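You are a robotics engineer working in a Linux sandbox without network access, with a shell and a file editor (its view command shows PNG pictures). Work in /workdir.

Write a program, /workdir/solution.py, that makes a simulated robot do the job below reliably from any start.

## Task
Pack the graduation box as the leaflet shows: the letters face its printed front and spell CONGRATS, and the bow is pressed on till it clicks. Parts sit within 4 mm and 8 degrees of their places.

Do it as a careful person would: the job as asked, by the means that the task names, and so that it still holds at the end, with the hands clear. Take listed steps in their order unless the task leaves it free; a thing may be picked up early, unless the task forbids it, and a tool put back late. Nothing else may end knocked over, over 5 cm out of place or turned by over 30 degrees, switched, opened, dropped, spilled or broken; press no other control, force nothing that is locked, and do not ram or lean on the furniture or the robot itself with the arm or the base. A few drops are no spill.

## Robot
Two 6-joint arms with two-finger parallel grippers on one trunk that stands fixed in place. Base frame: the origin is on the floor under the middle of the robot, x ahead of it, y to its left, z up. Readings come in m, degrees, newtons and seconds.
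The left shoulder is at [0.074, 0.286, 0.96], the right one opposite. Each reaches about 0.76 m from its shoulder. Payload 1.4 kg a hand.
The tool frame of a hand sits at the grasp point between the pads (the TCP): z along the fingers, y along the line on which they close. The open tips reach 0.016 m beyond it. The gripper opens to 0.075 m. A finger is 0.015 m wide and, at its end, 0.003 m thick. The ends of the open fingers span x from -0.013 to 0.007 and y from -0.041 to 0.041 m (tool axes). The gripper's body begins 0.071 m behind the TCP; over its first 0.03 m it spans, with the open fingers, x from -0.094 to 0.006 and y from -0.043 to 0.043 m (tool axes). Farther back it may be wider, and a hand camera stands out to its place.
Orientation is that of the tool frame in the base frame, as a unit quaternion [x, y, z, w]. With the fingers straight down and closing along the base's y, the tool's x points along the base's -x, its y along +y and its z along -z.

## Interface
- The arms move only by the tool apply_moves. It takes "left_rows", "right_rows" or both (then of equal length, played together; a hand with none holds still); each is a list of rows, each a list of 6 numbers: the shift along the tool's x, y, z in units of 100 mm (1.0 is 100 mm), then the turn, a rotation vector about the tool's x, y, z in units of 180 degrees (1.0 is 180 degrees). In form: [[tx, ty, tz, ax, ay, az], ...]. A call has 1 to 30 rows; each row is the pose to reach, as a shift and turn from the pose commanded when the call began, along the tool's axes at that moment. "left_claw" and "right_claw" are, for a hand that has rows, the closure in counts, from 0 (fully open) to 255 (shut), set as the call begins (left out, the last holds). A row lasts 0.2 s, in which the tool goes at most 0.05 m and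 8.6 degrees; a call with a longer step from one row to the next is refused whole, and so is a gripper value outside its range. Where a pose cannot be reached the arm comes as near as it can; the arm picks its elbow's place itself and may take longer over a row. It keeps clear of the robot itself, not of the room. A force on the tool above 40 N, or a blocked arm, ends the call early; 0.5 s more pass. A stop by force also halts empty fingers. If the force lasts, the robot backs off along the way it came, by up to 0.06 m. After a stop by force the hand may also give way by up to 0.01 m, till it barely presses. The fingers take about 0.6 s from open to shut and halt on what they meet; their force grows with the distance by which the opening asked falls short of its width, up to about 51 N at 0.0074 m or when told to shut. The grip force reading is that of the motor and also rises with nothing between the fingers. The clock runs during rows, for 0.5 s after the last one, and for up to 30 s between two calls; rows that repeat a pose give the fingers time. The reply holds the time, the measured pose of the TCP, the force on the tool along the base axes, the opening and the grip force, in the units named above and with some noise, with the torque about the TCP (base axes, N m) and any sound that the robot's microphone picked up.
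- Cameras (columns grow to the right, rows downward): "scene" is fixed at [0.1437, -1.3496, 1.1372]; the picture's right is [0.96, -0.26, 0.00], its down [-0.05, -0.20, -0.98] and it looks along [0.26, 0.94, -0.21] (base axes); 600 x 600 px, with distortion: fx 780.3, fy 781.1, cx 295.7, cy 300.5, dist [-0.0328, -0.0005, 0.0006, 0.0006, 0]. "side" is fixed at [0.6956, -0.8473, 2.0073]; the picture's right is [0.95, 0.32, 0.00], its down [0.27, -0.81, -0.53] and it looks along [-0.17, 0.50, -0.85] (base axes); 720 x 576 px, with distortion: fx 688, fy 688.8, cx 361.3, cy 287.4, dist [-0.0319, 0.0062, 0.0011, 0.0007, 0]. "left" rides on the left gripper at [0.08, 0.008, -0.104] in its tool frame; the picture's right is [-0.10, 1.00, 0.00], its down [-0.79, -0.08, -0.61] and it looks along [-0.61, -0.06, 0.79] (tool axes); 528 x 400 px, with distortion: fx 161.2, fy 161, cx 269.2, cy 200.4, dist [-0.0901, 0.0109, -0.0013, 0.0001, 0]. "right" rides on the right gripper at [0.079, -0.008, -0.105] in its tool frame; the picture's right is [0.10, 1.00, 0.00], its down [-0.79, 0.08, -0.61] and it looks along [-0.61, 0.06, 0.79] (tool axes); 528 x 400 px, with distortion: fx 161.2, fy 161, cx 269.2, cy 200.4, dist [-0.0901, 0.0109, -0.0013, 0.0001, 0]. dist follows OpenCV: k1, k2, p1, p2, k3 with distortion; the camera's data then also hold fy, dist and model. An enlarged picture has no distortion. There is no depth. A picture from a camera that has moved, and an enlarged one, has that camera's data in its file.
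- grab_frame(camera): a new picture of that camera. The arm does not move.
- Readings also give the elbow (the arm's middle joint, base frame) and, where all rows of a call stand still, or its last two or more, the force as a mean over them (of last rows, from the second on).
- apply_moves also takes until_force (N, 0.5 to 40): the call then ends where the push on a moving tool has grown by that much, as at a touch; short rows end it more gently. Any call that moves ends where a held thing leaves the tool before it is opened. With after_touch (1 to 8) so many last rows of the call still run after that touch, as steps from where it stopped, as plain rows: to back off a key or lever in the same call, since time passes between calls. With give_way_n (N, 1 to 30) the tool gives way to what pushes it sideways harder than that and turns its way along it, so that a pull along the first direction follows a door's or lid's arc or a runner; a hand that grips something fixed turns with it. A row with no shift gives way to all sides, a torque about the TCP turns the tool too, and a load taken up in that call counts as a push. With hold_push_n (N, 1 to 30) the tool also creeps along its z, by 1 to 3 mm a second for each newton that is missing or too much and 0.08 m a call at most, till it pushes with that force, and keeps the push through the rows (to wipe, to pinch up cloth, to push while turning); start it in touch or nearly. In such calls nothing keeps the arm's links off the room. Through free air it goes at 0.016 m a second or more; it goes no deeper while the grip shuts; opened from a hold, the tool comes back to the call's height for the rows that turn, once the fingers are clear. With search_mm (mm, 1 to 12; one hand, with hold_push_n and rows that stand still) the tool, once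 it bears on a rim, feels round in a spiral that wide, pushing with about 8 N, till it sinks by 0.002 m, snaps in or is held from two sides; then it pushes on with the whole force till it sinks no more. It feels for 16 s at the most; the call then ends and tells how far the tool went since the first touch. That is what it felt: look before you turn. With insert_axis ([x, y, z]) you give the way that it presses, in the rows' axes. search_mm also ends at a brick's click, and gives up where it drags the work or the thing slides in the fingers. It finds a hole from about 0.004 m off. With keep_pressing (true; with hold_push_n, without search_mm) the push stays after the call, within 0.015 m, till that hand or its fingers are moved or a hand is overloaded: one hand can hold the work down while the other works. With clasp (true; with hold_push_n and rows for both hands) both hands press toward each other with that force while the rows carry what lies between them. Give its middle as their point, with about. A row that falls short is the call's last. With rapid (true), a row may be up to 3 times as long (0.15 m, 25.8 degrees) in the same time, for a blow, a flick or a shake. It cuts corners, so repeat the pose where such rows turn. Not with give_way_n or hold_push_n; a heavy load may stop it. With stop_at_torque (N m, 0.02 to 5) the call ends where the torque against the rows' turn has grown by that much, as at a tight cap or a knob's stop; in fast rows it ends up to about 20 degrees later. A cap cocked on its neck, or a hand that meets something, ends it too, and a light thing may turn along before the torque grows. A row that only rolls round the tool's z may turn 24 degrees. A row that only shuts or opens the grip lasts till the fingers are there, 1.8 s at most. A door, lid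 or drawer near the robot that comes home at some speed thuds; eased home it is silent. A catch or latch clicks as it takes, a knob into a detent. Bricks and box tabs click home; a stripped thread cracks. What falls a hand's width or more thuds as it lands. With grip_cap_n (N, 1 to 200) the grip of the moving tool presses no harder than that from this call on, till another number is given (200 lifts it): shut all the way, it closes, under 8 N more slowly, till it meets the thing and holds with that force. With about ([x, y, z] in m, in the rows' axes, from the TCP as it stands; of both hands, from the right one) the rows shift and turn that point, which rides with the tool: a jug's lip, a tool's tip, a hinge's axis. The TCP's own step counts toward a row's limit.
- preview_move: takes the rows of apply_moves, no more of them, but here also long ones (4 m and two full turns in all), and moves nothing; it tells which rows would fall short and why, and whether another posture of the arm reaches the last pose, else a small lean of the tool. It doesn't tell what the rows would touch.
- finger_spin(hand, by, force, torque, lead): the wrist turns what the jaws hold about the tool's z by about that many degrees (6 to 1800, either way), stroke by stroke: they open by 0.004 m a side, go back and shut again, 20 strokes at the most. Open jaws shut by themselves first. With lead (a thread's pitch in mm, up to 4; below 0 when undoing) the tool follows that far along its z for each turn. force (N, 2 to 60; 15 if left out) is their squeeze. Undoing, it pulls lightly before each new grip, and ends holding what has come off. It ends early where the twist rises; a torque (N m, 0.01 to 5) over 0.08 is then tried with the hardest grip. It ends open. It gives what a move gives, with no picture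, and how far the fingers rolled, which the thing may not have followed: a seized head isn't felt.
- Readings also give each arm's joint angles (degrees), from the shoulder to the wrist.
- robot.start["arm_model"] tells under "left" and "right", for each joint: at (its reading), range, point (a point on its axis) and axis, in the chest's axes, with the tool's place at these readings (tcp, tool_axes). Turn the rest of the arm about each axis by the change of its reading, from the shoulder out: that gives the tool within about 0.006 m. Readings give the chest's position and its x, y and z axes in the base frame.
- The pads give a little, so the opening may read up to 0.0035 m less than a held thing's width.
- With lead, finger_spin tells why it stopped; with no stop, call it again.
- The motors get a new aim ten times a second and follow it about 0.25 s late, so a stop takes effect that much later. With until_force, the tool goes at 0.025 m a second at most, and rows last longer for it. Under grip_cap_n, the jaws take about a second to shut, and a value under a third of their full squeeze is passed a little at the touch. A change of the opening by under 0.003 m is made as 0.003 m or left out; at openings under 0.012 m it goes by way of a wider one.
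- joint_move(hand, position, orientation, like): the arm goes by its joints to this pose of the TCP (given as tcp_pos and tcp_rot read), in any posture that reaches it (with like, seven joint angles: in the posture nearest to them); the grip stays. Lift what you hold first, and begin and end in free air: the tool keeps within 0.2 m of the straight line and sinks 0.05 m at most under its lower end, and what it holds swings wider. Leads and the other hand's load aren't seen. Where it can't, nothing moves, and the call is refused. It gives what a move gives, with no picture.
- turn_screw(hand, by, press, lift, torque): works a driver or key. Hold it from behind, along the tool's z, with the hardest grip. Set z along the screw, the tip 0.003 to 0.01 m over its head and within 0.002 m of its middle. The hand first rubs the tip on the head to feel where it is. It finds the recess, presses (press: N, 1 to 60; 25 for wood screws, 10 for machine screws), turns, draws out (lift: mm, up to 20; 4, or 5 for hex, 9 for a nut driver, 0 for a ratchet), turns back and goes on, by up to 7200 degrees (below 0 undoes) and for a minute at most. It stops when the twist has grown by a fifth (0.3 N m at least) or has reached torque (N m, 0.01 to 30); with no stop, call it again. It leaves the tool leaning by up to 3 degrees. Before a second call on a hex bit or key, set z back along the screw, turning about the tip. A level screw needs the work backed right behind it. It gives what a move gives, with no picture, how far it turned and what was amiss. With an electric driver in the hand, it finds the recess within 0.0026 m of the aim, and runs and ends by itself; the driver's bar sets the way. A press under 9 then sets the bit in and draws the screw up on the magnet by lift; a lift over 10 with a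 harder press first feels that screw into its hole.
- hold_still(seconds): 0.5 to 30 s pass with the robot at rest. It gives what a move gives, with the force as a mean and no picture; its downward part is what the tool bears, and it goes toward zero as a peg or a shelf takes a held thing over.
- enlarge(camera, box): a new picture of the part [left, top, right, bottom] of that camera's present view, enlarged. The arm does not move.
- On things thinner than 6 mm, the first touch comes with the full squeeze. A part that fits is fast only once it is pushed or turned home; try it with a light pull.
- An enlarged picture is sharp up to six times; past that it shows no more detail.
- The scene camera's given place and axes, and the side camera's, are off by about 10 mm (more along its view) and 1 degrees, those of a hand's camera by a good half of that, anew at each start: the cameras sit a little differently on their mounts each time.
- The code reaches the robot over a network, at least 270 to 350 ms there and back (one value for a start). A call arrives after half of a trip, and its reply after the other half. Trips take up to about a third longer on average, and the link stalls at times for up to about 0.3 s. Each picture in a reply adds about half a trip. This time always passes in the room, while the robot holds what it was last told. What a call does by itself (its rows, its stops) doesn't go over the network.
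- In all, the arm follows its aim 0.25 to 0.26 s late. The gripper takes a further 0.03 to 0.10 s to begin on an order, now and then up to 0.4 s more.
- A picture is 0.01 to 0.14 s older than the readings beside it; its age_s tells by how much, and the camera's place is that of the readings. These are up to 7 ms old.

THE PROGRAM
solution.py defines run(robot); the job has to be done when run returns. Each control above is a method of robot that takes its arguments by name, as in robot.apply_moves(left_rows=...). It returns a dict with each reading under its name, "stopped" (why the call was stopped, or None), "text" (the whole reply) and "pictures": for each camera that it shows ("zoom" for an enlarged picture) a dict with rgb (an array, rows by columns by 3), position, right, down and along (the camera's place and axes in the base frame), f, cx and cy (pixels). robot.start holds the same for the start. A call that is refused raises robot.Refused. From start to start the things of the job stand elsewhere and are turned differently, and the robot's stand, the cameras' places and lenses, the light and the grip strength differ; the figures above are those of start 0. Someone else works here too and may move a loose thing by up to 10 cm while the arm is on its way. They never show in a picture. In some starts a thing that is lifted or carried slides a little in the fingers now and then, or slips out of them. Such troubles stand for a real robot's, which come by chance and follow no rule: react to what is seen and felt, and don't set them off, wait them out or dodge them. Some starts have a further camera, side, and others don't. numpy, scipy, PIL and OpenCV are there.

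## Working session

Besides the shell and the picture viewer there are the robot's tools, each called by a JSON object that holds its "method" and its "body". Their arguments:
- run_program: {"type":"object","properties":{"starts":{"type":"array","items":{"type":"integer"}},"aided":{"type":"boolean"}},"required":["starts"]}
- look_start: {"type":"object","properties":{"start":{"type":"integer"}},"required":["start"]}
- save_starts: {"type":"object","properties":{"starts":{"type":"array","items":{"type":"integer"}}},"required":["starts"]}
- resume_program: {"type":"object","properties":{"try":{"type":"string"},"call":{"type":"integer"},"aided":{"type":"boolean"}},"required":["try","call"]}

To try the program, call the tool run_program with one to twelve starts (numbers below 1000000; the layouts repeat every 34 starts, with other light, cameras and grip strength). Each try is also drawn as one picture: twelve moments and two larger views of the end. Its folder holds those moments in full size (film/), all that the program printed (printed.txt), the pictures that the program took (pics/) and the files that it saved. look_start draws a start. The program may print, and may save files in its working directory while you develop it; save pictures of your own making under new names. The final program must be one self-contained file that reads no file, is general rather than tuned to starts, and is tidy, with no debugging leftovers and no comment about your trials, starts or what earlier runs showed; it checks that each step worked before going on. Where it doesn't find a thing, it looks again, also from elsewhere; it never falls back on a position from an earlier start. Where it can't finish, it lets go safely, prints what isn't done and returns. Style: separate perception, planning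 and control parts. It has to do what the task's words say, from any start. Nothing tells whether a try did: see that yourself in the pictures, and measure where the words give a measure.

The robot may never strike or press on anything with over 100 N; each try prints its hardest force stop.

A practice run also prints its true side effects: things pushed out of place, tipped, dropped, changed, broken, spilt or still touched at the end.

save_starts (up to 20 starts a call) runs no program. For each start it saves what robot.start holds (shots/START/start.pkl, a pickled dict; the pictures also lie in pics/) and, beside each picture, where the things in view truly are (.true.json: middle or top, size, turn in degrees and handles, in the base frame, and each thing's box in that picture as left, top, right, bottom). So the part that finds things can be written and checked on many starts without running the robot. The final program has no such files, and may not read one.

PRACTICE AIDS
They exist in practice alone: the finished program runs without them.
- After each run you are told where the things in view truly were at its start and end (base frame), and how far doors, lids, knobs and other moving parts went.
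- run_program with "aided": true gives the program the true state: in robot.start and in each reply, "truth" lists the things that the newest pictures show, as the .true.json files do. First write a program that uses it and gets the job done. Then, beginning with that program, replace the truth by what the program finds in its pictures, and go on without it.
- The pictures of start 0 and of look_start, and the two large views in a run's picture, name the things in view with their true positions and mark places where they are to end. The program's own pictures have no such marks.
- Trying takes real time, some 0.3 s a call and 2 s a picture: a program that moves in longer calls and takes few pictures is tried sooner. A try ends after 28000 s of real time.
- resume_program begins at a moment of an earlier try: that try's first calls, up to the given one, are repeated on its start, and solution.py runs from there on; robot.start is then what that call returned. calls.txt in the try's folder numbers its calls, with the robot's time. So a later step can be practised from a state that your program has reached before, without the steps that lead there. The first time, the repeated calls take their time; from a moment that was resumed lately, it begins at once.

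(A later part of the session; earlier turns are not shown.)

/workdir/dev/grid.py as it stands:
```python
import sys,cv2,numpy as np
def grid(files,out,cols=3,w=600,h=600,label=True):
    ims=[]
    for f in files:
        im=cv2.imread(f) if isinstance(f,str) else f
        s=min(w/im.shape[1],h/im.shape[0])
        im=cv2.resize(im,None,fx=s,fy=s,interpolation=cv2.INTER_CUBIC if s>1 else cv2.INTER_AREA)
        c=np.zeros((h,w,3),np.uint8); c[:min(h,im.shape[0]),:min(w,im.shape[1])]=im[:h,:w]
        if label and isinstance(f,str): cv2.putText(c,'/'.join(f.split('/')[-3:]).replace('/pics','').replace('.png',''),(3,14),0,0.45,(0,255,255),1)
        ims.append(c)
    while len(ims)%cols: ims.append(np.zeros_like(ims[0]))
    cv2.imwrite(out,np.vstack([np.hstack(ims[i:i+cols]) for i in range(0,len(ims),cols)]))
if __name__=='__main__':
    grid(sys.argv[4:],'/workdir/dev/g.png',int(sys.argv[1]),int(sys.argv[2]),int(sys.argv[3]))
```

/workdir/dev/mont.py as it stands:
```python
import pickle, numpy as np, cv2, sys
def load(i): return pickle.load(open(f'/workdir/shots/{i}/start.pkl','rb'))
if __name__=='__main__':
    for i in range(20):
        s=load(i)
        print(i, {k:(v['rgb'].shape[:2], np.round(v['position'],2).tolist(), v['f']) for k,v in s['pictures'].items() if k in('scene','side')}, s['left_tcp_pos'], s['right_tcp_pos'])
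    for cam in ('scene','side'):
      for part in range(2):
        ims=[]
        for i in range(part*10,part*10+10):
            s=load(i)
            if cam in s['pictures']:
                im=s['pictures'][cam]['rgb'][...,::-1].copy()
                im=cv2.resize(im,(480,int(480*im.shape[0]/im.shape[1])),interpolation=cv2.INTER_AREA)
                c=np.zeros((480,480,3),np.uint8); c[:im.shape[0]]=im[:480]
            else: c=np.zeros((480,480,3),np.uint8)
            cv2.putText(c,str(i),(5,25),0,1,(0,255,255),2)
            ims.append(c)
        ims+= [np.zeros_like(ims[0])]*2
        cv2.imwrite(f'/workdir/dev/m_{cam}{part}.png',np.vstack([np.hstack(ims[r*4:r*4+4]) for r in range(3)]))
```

View /workdir/dev/g.png

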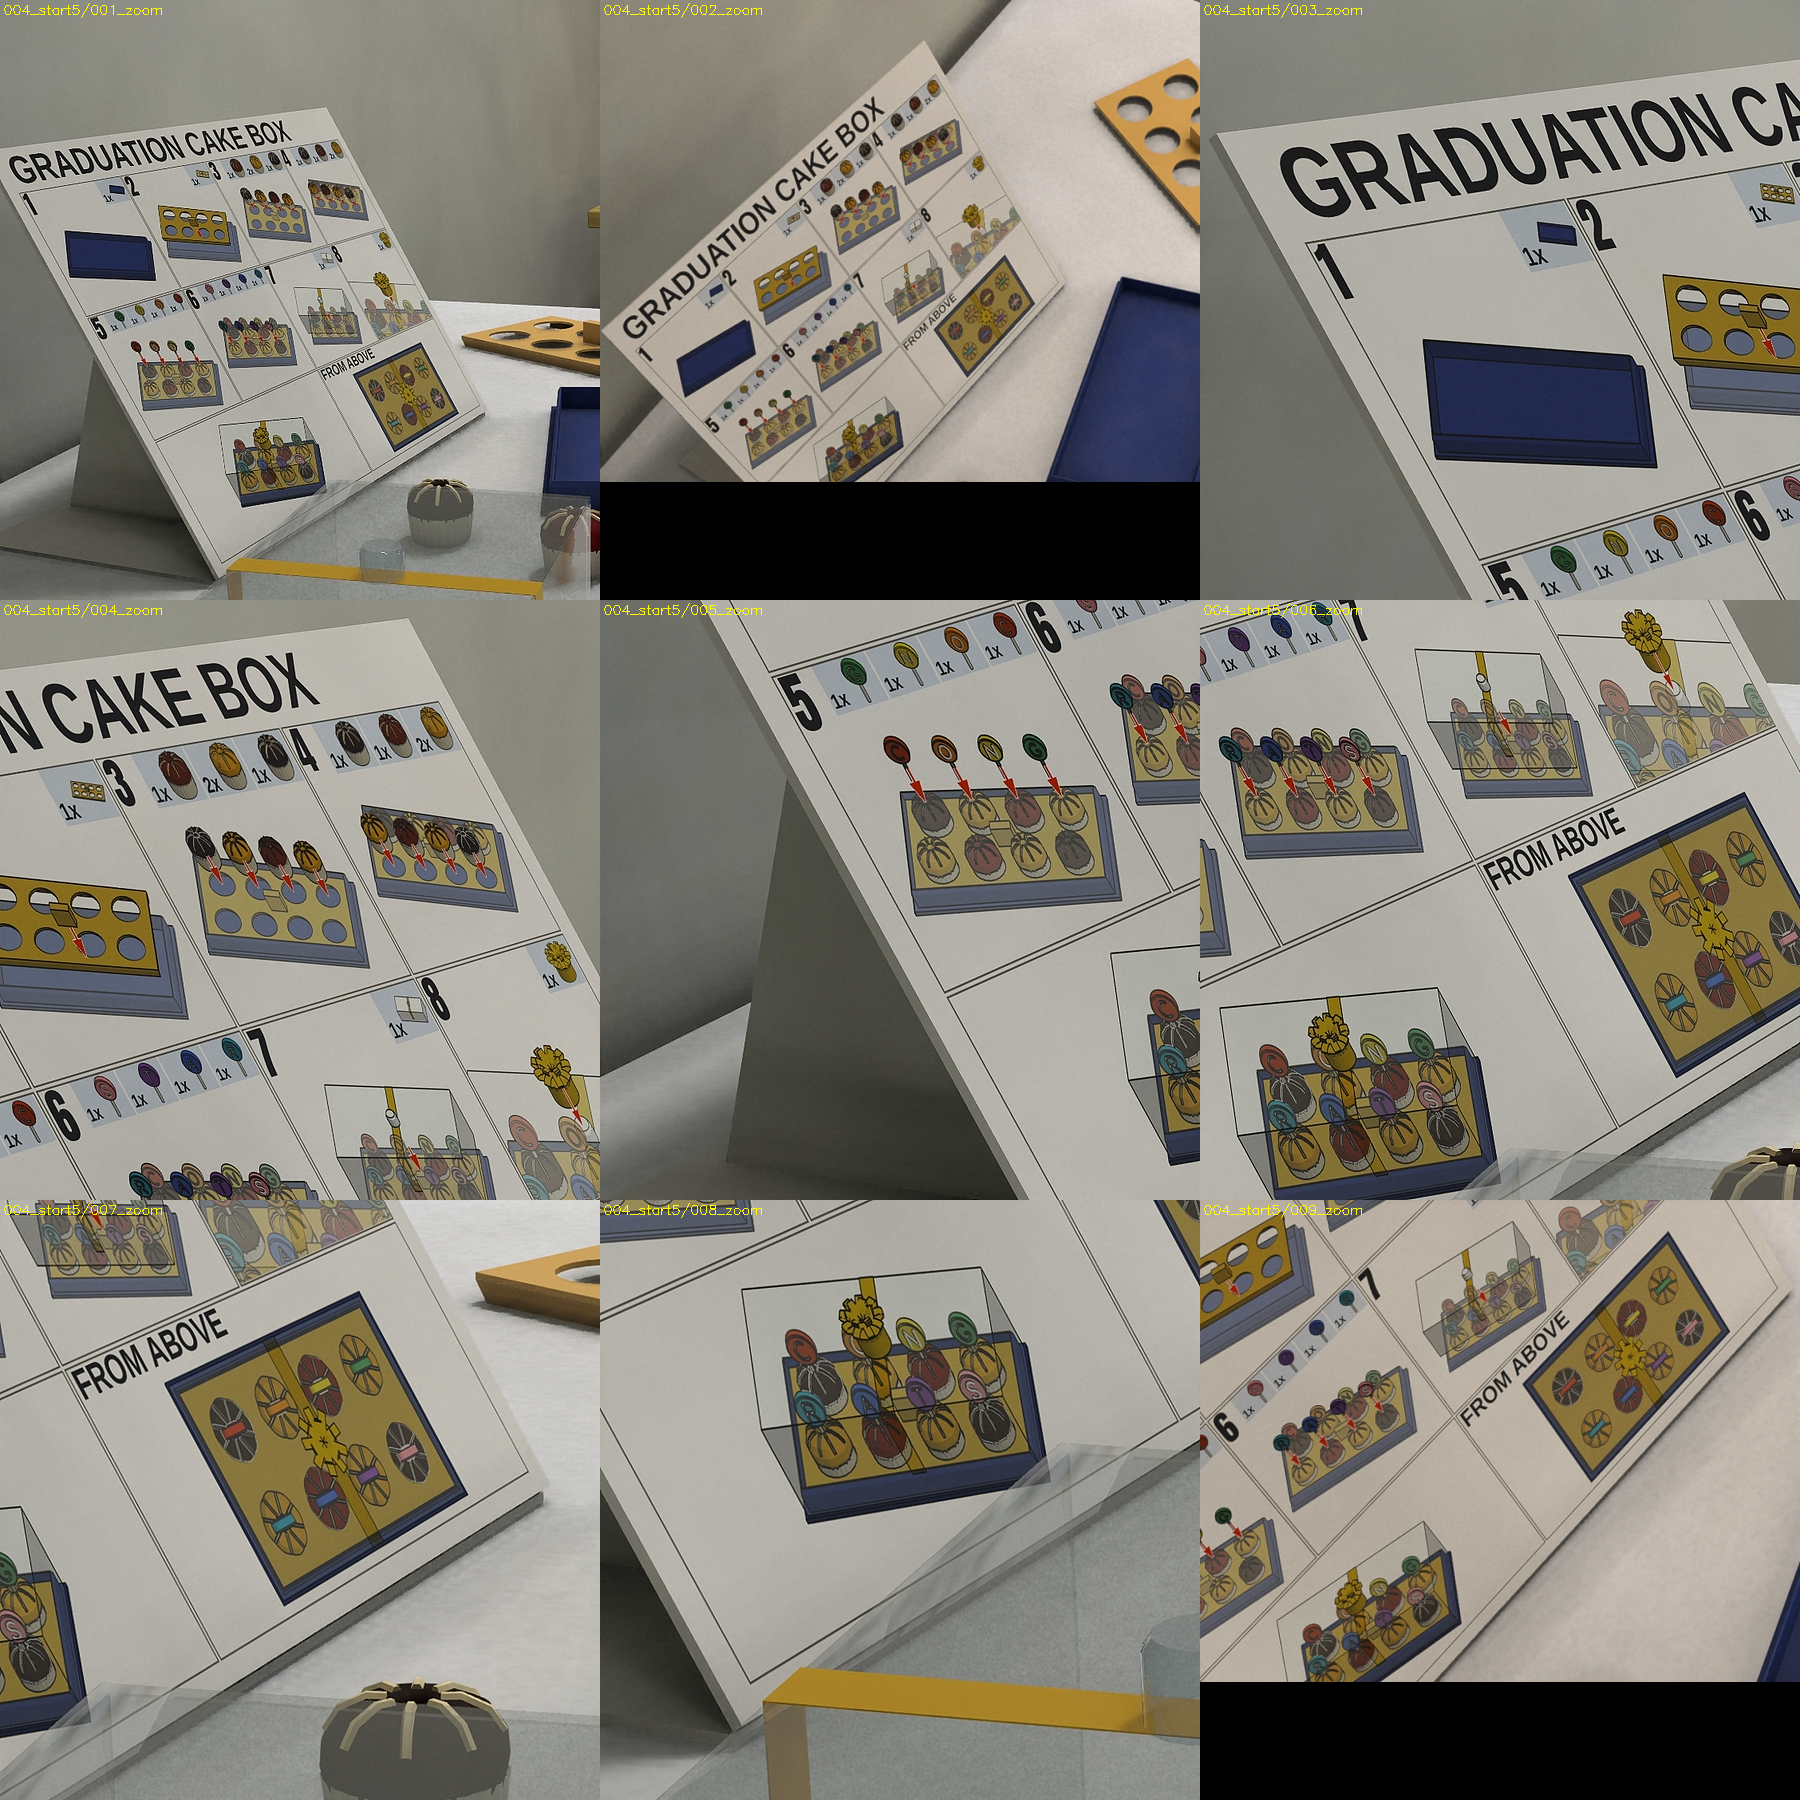

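```bash
cd /workdir; python3 dev/grid.py 3 600 600 runs/004_start[279]/pics/00[12]_zoom.png
```

```text
(no output)
```

View /workdir/dev/g.png

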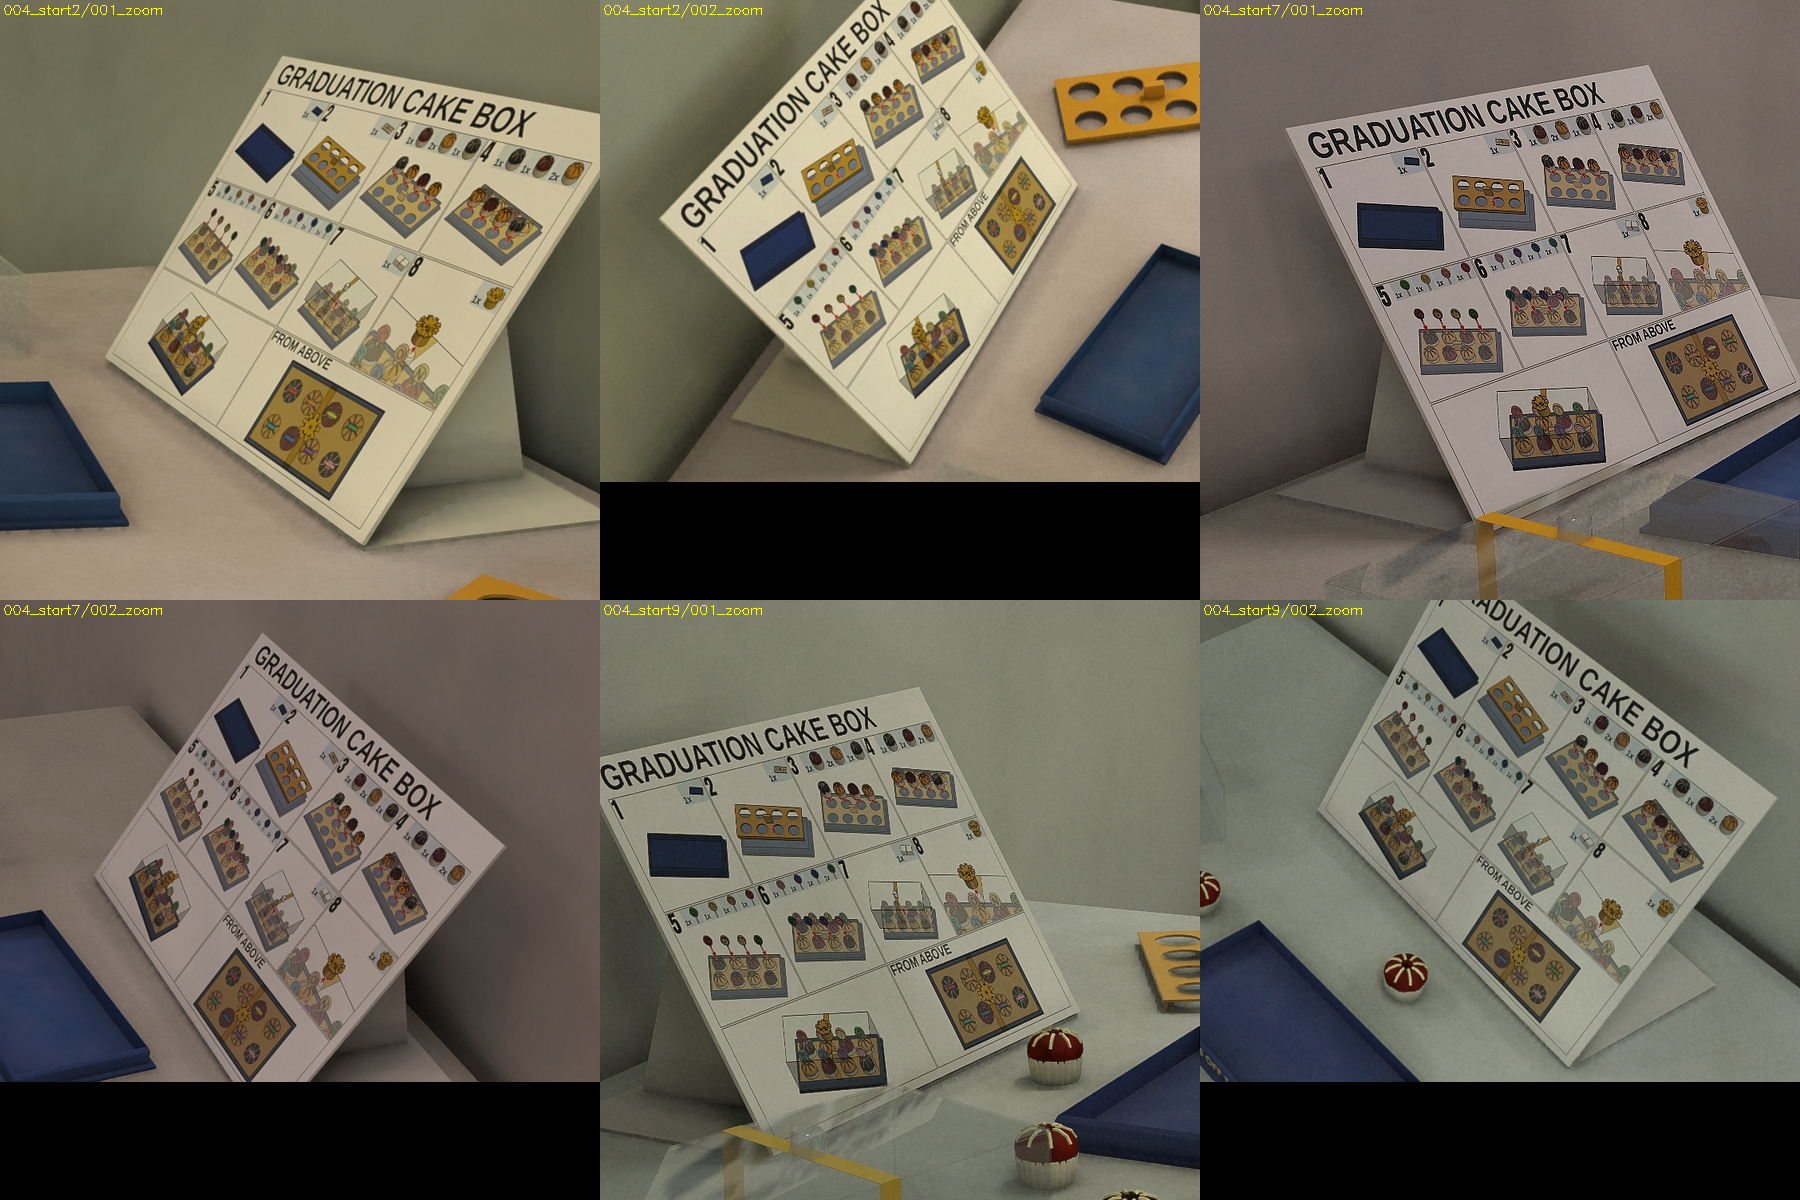

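```bash
cd /workdir; cat > dev/kin0.py <<'EOF'
import numpy as np, pickle
from scipy.spatial.transform import Rotation as Rot
from mont import load
np.set_printoptions(precision=4,suppress=True,linewidth=150)
for i in (0,1,5):
  s=load(i)
  for h in ('left','right'):
    m=s['arm_model'][h]
    q=np.radians(m['at']); P=np.array(m['point']); A=np.array(m['axis'])
    # undo joints -> zero pose
    R=np.eye(3); t=np.zeros(3)
    P0=P.copy();A0=A.copy(); tcp=np.array(m['tcp']); ax=np.array(m['tool_axes'])
    for j in range(7):
        if j==2: continue
        r=Rot.from_rotvec(-A0[j]/np.linalg.norm(A0[j])*q[j]).as_matrix()
        for k in range(j+1,7):
            P0[k]=P0[j]+r@(P0[k]-P0[j]); A0[k]=r@A0[k]
        tcp=P0[j]+r@(tcp-P0[j]); ax=ax@r.T
    print(i,h); print(np.hstack([P0,A0])); print(tcp,ax.ravel())
EOF
cd dev; python3 kin0.py
```

```text
0 left
[[ 0.06    0.3    -0.0409  0.      0.     -1.    ]
 [ 0.08    0.3     0.     -0.0001  1.      0.    ]
 [ 0.08    0.3     0.      0.      0.      0.    ]
 [ 0.08    0.2999  0.2639 -0.0001  1.     -0.    ]
 [ 0.0199  0.3     0.5089 -0.0001  1.     -0.    ]
 [-0.0196  0.3     0.583  -1.     -0.0001  0.0001]
 [ 0.0199  0.2647  0.583  -0.      1.      0.    ]]
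[0.0639 0.1338 0.583 ] [ 1.      0.0001 -0.0001  0.0001  0.0001  1.      0.     -1.     -0.    ]
0 right
[[ 0.06   -0.3    -0.0409  0.      0.      1.    ]
 [ 0.0799 -0.3    -0.     -0.0001  1.      0.    ]
 [ 0.0799 -0.3    -0.      0.      0.      0.    ]
 [ 0.08   -0.3     0.264  -0.0001  1.      0.    ]
 [ 0.0201 -0.3     0.5089 -0.0001  1.      0.    ]
 [-0.0194 -0.3     0.583   1.      0.0001 -0.0001]
 [ 0.0201 -0.2647  0.583  -0.0001  1.     -0.    ]]
[ 0.0641 -0.1337  0.583 ] [ 1.      0.0001 -0.0001 -0.      0.     -1.     -0.0001  1.     -0.    ]
1 left
[[ 0.06    0.3    -0.0409  0.      0.     -1.    ]
 [ 0.08    0.3     0.     -0.0001  1.      0.    ]
 [ 0.08    0.3     0.      0.      0.      0.    ]
 [ 0.08    0.2999  0.264  -0.0001  1.      0.    ]
 [ 0.02    0.3     0.509  -0.0001  1.      0.    ]
 [-0.0195  0.3     0.583  -1.     -0.      0.    ]
 [ 0.02    0.2646  0.583  -0.0001  1.      0.0001]]
[0.064  0.1337 0.5829] [ 1.      0.     -0.     -0.     -0.0001  1.      0.0001 -1.     -0.0001]
1 right
[[ 0.06   -0.3    -0.0409  0.      0.      1.    ]
 [ 0.08   -0.3     0.      0.0001  1.      0.    ]
 [ 0.08   -0.3     0.      0.      0.      0.    ]
 [ 0.08   -0.3     0.264   0.0001  1.     -0.    ]
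 [ 0.02   -0.2999  0.509   0.0001  1.     -0.    ]
 [-0.0195 -0.3     0.5829  1.0001 -0.0001 -0.0001]
 [ 0.02   -0.2647  0.5829  0.      1.      0.0001]]
[ 0.064  -0.1337  0.5829] [ 1.      0.     -0.     -0.      0.0001 -1.      0.      1.      0.0001]
5 left
[[ 0.06    0.3    -0.0409  0.      0.     -1.    ]
 [ 0.08    0.3     0.      0.0001  1.      0.    ]
 [ 0.08    0.3     0.      0.      0.      0.    ]
 [ 0.08    0.3     0.264   0.0001  1.      0.    ]
 [ 0.0201  0.3     0.509   0.0001  1.     -0.    ]
 [-0.0194  0.3     0.5829 -1.      0.0001  0.0002]
 [ 0.0201  0.2646  0.583   0.0001  1.      0.0001]]
[0.064  0.1336 0.5829] [ 1.     -0.0001 -0.0002  0.0001 -0.0001  1.     -0.0001 -1.     -0.0001]
5 right
[[ 0.06   -0.3    -0.0409  0.      0.      1.    ]
 [ 0.0801 -0.3     0.      0.0001  1.      0.    ]
 [ 0.0801 -0.3     0.      0.      0.      0.    ]
 [ 0.08   -0.3     0.264   0.0001  1.     -0.    ]
 [ 0.02   -0.2999  0.509   0.0001  1.     -0.    ]
 [-0.0196 -0.3     0.583   1.     -0.0001  0.0001]
 [ 0.0199 -0.2647  0.5829  0.0001  1.     -0.0001]]
[ 0.064  -0.1337  0.583 ] [ 1.     -0.0002  0.0001  0.0001 -0.     -1.      0.0001  1.     -0.0001]
```

```bash
cd /workdir; cat > solution.py <<'EOF'
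import numpy as np, time
def run(robot):
    def show(r,t0):
        print(round(time.time()-t0,2), r['text'].replace('\n',' | ')[:900], list(r.get('pictures',{}).keys()), [k for k in r if k not in robot.start])
    t0=time.time(); r=robot.apply_moves(right_rows=[[-0.3,0,0,0,0,0],[-0.6,0,0,0,0,0]]); show(r,t0)
    t0=time.time(); r=robot.apply_moves(right_rows=[[0,0,0,0,0,0]]*3,right_claw=255); show(r,t0)
    t0=time.time(); r=robot.grab_frame(camera='right'); show(r,t0)
    t0=time.time(); r=robot.enlarge(camera='right',box=[176,100,352,276]); show(r,t0); print(r['pictures']['zoom']['rgb'].shape)
    t0=time.time(); r=robot.apply_moves(right_rows=[[0,0,0,0,0,0]]*3,right_claw=128); show(r,t0)
    t0=time.time(); r=robot.enlarge(camera='right',box=[132,100,396,300]); show(r,t0); print(r['pictures']['zoom']['rgb'].shape)
    t0=time.time(); r=robot.apply_moves(right_rows=[[0,0,0,0,0,0]]*3,right_claw=0); show(r,t0)
    t0=time.time(); r=robot.enlarge(camera='right',box=[132,100,396,300]); show(r,t0); print(r['pictures']['zoom']['rgb'].shape)
    t0=time.time(); r=robot.enlarge(camera='right',box=[0,0,528,400]); show(r,t0); print(r['pictures']['zoom']['rgb'].shape)
    t0=time.time(); r=robot.preview_move(right_rows=[[-3,0,0,0,0,0],[-5,0,0,0,0,0]]); show(r,t0)
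    t0=time.time(); r=robot.hold_still(seconds=1); show(r,t0)
    t0=time.time(); r=robot.enlarge(camera='scene',box=[130,80,350,350]); show(r,t0)
    t0=time.time(); r=robot.apply_moves(right_rows=[[-0.3*k/10,0,0,0,0,0] for k in range(1,31)]); show(r,t0)
    print([a for a in dir(robot) if not a.startswith('_')])
EOF
```

```text
(no output)
```

{"method": "run_program", "body": {"starts": [0]}}

```text
start 0: the program ran to its end; ended at 19 s after 13 calls; force stops 0; side effects: none; picture: runs/005_start0/film.png
truly, at the start (base frame, m): graduation gift box middle [0.523, -0.017, 0.749], turned -85.0 degrees; card insert middle [0.718, -0.397, 0.754], turned 85.0 degrees; chocolate bite cake middle [0.323, 0.253, 0.757], turned 151.0 degrees; lemon bite cake middle [0.353, 0.413, 0.757], turned -170.0 degrees; red velvet bite cake middle [0.346, 0.071, 0.757], turned 27.0 degrees; lemon bite cake middle [0.671, 0.026, 0.757], turned -50.0 degrees; lemon bite cake middle [0.667, 0.211, 0.757], turned -75.0 degrees; red velvet bite cake middle [0.466, 0.184, 0.757], turned 36.0 degrees; lemon bite cake middle [0.391, -0.103, 0.757], turned 171.0 degrees; chocolate bite cake middle [0.386, 0.16, 0.757], turned 86.0 degrees; red letter pick middle [0.439, -0.376, 0.768], turned -81.0 degrees; orange letter pick middle [0.5, -0.418, 0.768], turned -81.0 degrees; yellow letter pick middle [0.423, -0.274, 0.768], turned -81.0 degrees; green letter pick middle [0.484, -0.316, 0.768], turned -81.0 degrees; teal letter pick middle [0.447, -0.427, 0.768], turned -81.0 degrees; blue letter pick middle [0.475, -0.266, 0.768], turned -81.0 degrees
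truly, at the end (base frame, m): graduation gift box middle [0.523, -0.017, 0.749], turned -85.0 degrees; card insert middle [0.718, -0.397, 0.754], turned 85.0 degrees; chocolate bite cake middle [0.323, 0.253, 0.757], turned 151.0 degrees; lemon bite cake middle [0.353, 0.413, 0.757], turned -170.0 degrees; red velvet bite cake middle [0.346, 0.071, 0.757], turned 27.0 degrees; lemon bite cake middle [0.671, 0.026, 0.757], turned -50.0 degrees; lemon bite cake middle [0.667, 0.211, 0.757], turned -75.0 degrees; red velvet bite cake middle [0.466, 0.184, 0.757], turned 36.0 degrees; lemon bite cake middle [0.391, -0.103, 0.757], turned 171.0 degrees; chocolate bite cake middle [0.386, 0.16, 0.757], turned 86.0 degrees; red letter pick middle [0.439, -0.376, 0.768], turned -81.0 degrees; orange letter pick middle [0.5, -0.418, 0.768], turned -81.0 degrees; yellow letter pick middle [0.423, -0.274, 0.768], turned -81.0 degrees; green letter pick middle [0.484, -0.316, 0.768], turned -81.0 degrees; teal letter pick middle [0.447, -0.427, 0.768], turned -81.0 degrees; blue letter pick middle [0.475, -0.266, 0.768], turned -81.0 degrees
-0.0001, -0.0, 0.96] | chest axes: [[1.0, 0.0, 0.0], [0.0, 1.0, 0.0], [0.0, 0.0, 1.0]] [] ['left_mean force', 'right_mean force', "right joints allow a turn about the tool's z of"]
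0.43 1.79 times; it has an f, cx and cy of its own ['zoom'] ['1.79 times; it has an f, cx and cy of its own']
(399, 528, 3)
0.47 0.81 times; it has an f, cx and cy of its own ['zoom'] ['0.81 times; it has an f, cx and cy of its own']
(399, 528, 3)
0.26 right hand would fall short: row 1, 2 (row 1: joint 4 at its end (1 is at the shoulder); short by 0.199 m and 0.0 degrees; no clear posture reaches the last pose from here) [] ['right hand would fall short']
0.67 clock: 11.0 | left_tcp_pos: [0.2734, 0.038, 0.9507] | left_tcp_rot: [0.008, 1.0, -0.001, 0.014] | left_force: [-0.4, -0.2, 0.8] | left_mean force: [0.02, -0.02, 0.17] | left_moment: [0.02, 0.04, 0.0] | left_finger_gap: 0.075 | left_gripper_force: 0.1 | left_joint angles: [46.1, 20.1, 0.0, 87.2, 71.5, 91.1, 45.2] | left_elbow: [0.1371, 0.2203, 1.208] | right_tcp_pos: [0.2726, -0.5125, 0.9842] | right_tcp_rot: [0.003, 1.0, -0.004, -0.003] | right_force: [-2.0, 0.2, -1.3] | right_mean force: [-1.69, 1.54, -0.85] | right_moment: [-0.02, -0.02, -0.01] | right_finger_gap: 0.075 | right_gripper_force: 0.1 | right_joint angles: [-39.4, 13.4, 0.0, 88.8, 77.8, 90.6, -39.1] | right_elbow: [0.123, -0.3512, 1.2168] | chest position: [-0.0001, -0.0, 0.96] | chest axes: [[1.0, 0.0, 0.0], [0.0, 1.0, 0.0], [0.0, 0.0, 1.0]] [] ['left_mean force', 'right_mean force']
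0.79 2.22 times; it has an f, cx and cy of its own ['zoom'] ['2.22 times; it has an f, cx and cy of its own']
2.73 clock: 18.4 | left_tcp_pos: [0.2734, 0.038, 0.9507] | left_tcp_rot: [0.008, 1.0, -0.001, 0.014] | left_force: [0.5, 0.1, -0.2] | left_moment: [0.0, 0.03, 0.01] | left_finger_gap: 0.075 | left_gripper_force: 0.0 | left_joint angles: [46.1, 20.1, 0.0, 87.2, 71.5, 91.1, 45.2] | left_elbow: [0.1371, 0.2203, 1.208] | right_tcp_pos: [0.3628, -0.5169, 0.9864] | right_tcp_rot: [0.004, 1.0, -0.006, 0.002] | right_force: [-2.7, 1.2, -1.0] | right_moment: [-0.03, -0.01, 0.06] | right_finger_gap: 0.075 | right_gripper_force: 0.1 | right_joint angles: [-31.8, 31.6, 0.0, 62.6, 85.3, 90.5, -31.4] | right_elbow: [0.1952, -0.3841, 1.185] | right joints allow a turn about the tool's z of: [150.0, -90.0] | chest position: [-0.0001, -0.0, 0.96] | chest axes: [[1.0, 0.0, 0.0], [0.0, 1.0, 0.0], [0.0, 0.0, 1.0]] [] ["right joints allow a turn about the tool's z of"]
['Refused', 'start']
```

```bash
cd /workdir; cut -c1-130 runs/005_start0/printed.txt; grep -o "right_tcp_pos[^|]*|[^|]*|[^|]*|" runs/005_start0/printed.txt; grep -o "right_finger_gap[^|]*|[^|]*|" runs/005_start0/printed.txt; cat runs/005_start0/calls.txt | cut -c1-200; ls runs/005_start0/pics; python3 dev/grid.py 3 600 500 runs/005_start0/pics/00[1-9]*.png runs/005_start0/pics/01*.png
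```

```text
0.54 clock: 1.1 | left_tcp_pos: [0.2734, 0.0381, 0.9507] | left_tcp_rot: [0.008, 1.0, -0.001, 0.014] | left_force: [-0.2, -0.6, 0.
0.75 clock: 3.0 | left_tcp_pos: [0.2734, 0.038, 0.9507] | left_tcp_rot: [0.008, 1.0, -0.001, 0.014] | left_force: [0.2, 0.0, -0.1]
0.52 taken ['right'] ['taken']
0.5 2.13 times; it has an f, cx and cy of its own ['zoom'] ['2.13 times; it has an f, cx and cy of its own']
(399, 528, 3)
0.69 clock: 5.7 | left_tcp_pos: [0.2734, 0.038, 0.9507] | left_tcp_rot: [0.008, 1.0, -0.001, 0.014] | left_force: [0.6, 0.6, 0.1] 
0.62 1.79 times; it has an f, cx and cy of its own ['zoom'] ['1.79 times; it has an f, cx and cy of its own']
(399, 528, 3)
0.69 clock: 7.8 | left_tcp_pos: [0.2734, 0.038, 0.9507] | left_tcp_rot: [0.008, 1.0, -0.001, 0.014] | left_force: [0.5, -0.4, 0.1]
0.43 1.79 times; it has an f, cx and cy of its own ['zoom'] ['1.79 times; it has an f, cx and cy of its own']
(399, 528, 3)
0.47 0.81 times; it has an f, cx and cy of its own ['zoom'] ['0.81 times; it has an f, cx and cy of its own']
(399, 528, 3)
0.26 right hand would fall short: row 1, 2 (row 1: joint 4 at its end (1 is at the shoulder); short by 0.199 m and 0.0 degrees; no
0.67 clock: 11.0 | left_tcp_pos: [0.2734, 0.038, 0.9507] | left_tcp_rot: [0.008, 1.0, -0.001, 0.014] | left_force: [-0.4, -0.2, 0.
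0.79 2.22 times; it has an f, cx and cy of its own ['zoom'] ['2.22 times; it has an f, cx and cy of its own']
2.73 clock: 18.4 | left_tcp_pos: [0.2734, 0.038, 0.9507] | left_tcp_rot: [0.008, 1.0, -0.001, 0.014] | left_force: [0.5, 0.1, -0.2
['Refused', 'start']
right_tcp_pos: [0.2737, -0.5143, 0.9835] | right_tcp_rot: [-0.003, 1.0, -0.007, -0.001] | right_force: [-1.8, 1.9, -1.5] |
right_tcp_pos: [0.2726, -0.5125, 0.9842] | right_tcp_rot: [0.003, 1.0, -0.004, -0.003] | right_force: [-1.8, 1.0, -1.2] |
right_tcp_pos: [0.2727, -0.5124, 0.9842] | right_tcp_rot: [0.003, 1.0, -0.004, -0.003] | right_force: [-2.3, 1.6, -1.5] |
right_tcp_pos: [0.2726, -0.5125, 0.9842] | right_tcp_rot: [0.003, 1.0, -0.004, -0.003] | right_force: [-2.0, 1.5, -1.3] |
right_tcp_pos: [0.2726, -0.5125, 0.9842] | right_tcp_rot: [0.003, 1.0, -0.004, -0.003] | right_force: [-2.0, 0.2, -1.3] |
right_tcp_pos: [0.3628, -0.5169, 0.9864] | right_tcp_rot: [0.004, 1.0, -0.006, 0.002] | right_force: [-2.7, 1.2, -1.0] |
right_finger_gap: 0.075 | right_gripper_force: 0.1 |
right_finger_gap: 0.0 | right_gripper_force: 39.3 |
right_finger_gap: 0.0371 | right_gripper_force: 0.0 |
right_finger_gap: 0.075 | right_gripper_force: 0.1 |
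right_finger_gap: 0.075 | right_gripper_force: 0.1 |
right_finger_gap: 0.075 | right_gripper_force: 0.1 |
1 1.1 s apply_moves
2 3.0 s apply_moves
3 3.3 s grab_frame
4 3.8 s enlarge
5 5.7 s apply_moves
6 6.0 s enlarge
7 7.8 s apply_moves
8 8.1 s enlarge
9 8.7 s enlarge
10 9.2 s preview_move
11 11.0 s hold_still
12 11.3 s enlarge
13 18.4 s apply_moves
000_left.json
000_left.png
000_right.json
000_right.png
000_scene.json
000_scene.png
000_side.json
000_side.png
003_right.json
003_right.png
004_zoom.json
004_zoom.png
007_zoom.json
007_zoom.png
009_zoom.json
009_zoom.png
010_zoom.json
010_zoom.png
014_zoom.json
014_zoom.png
```

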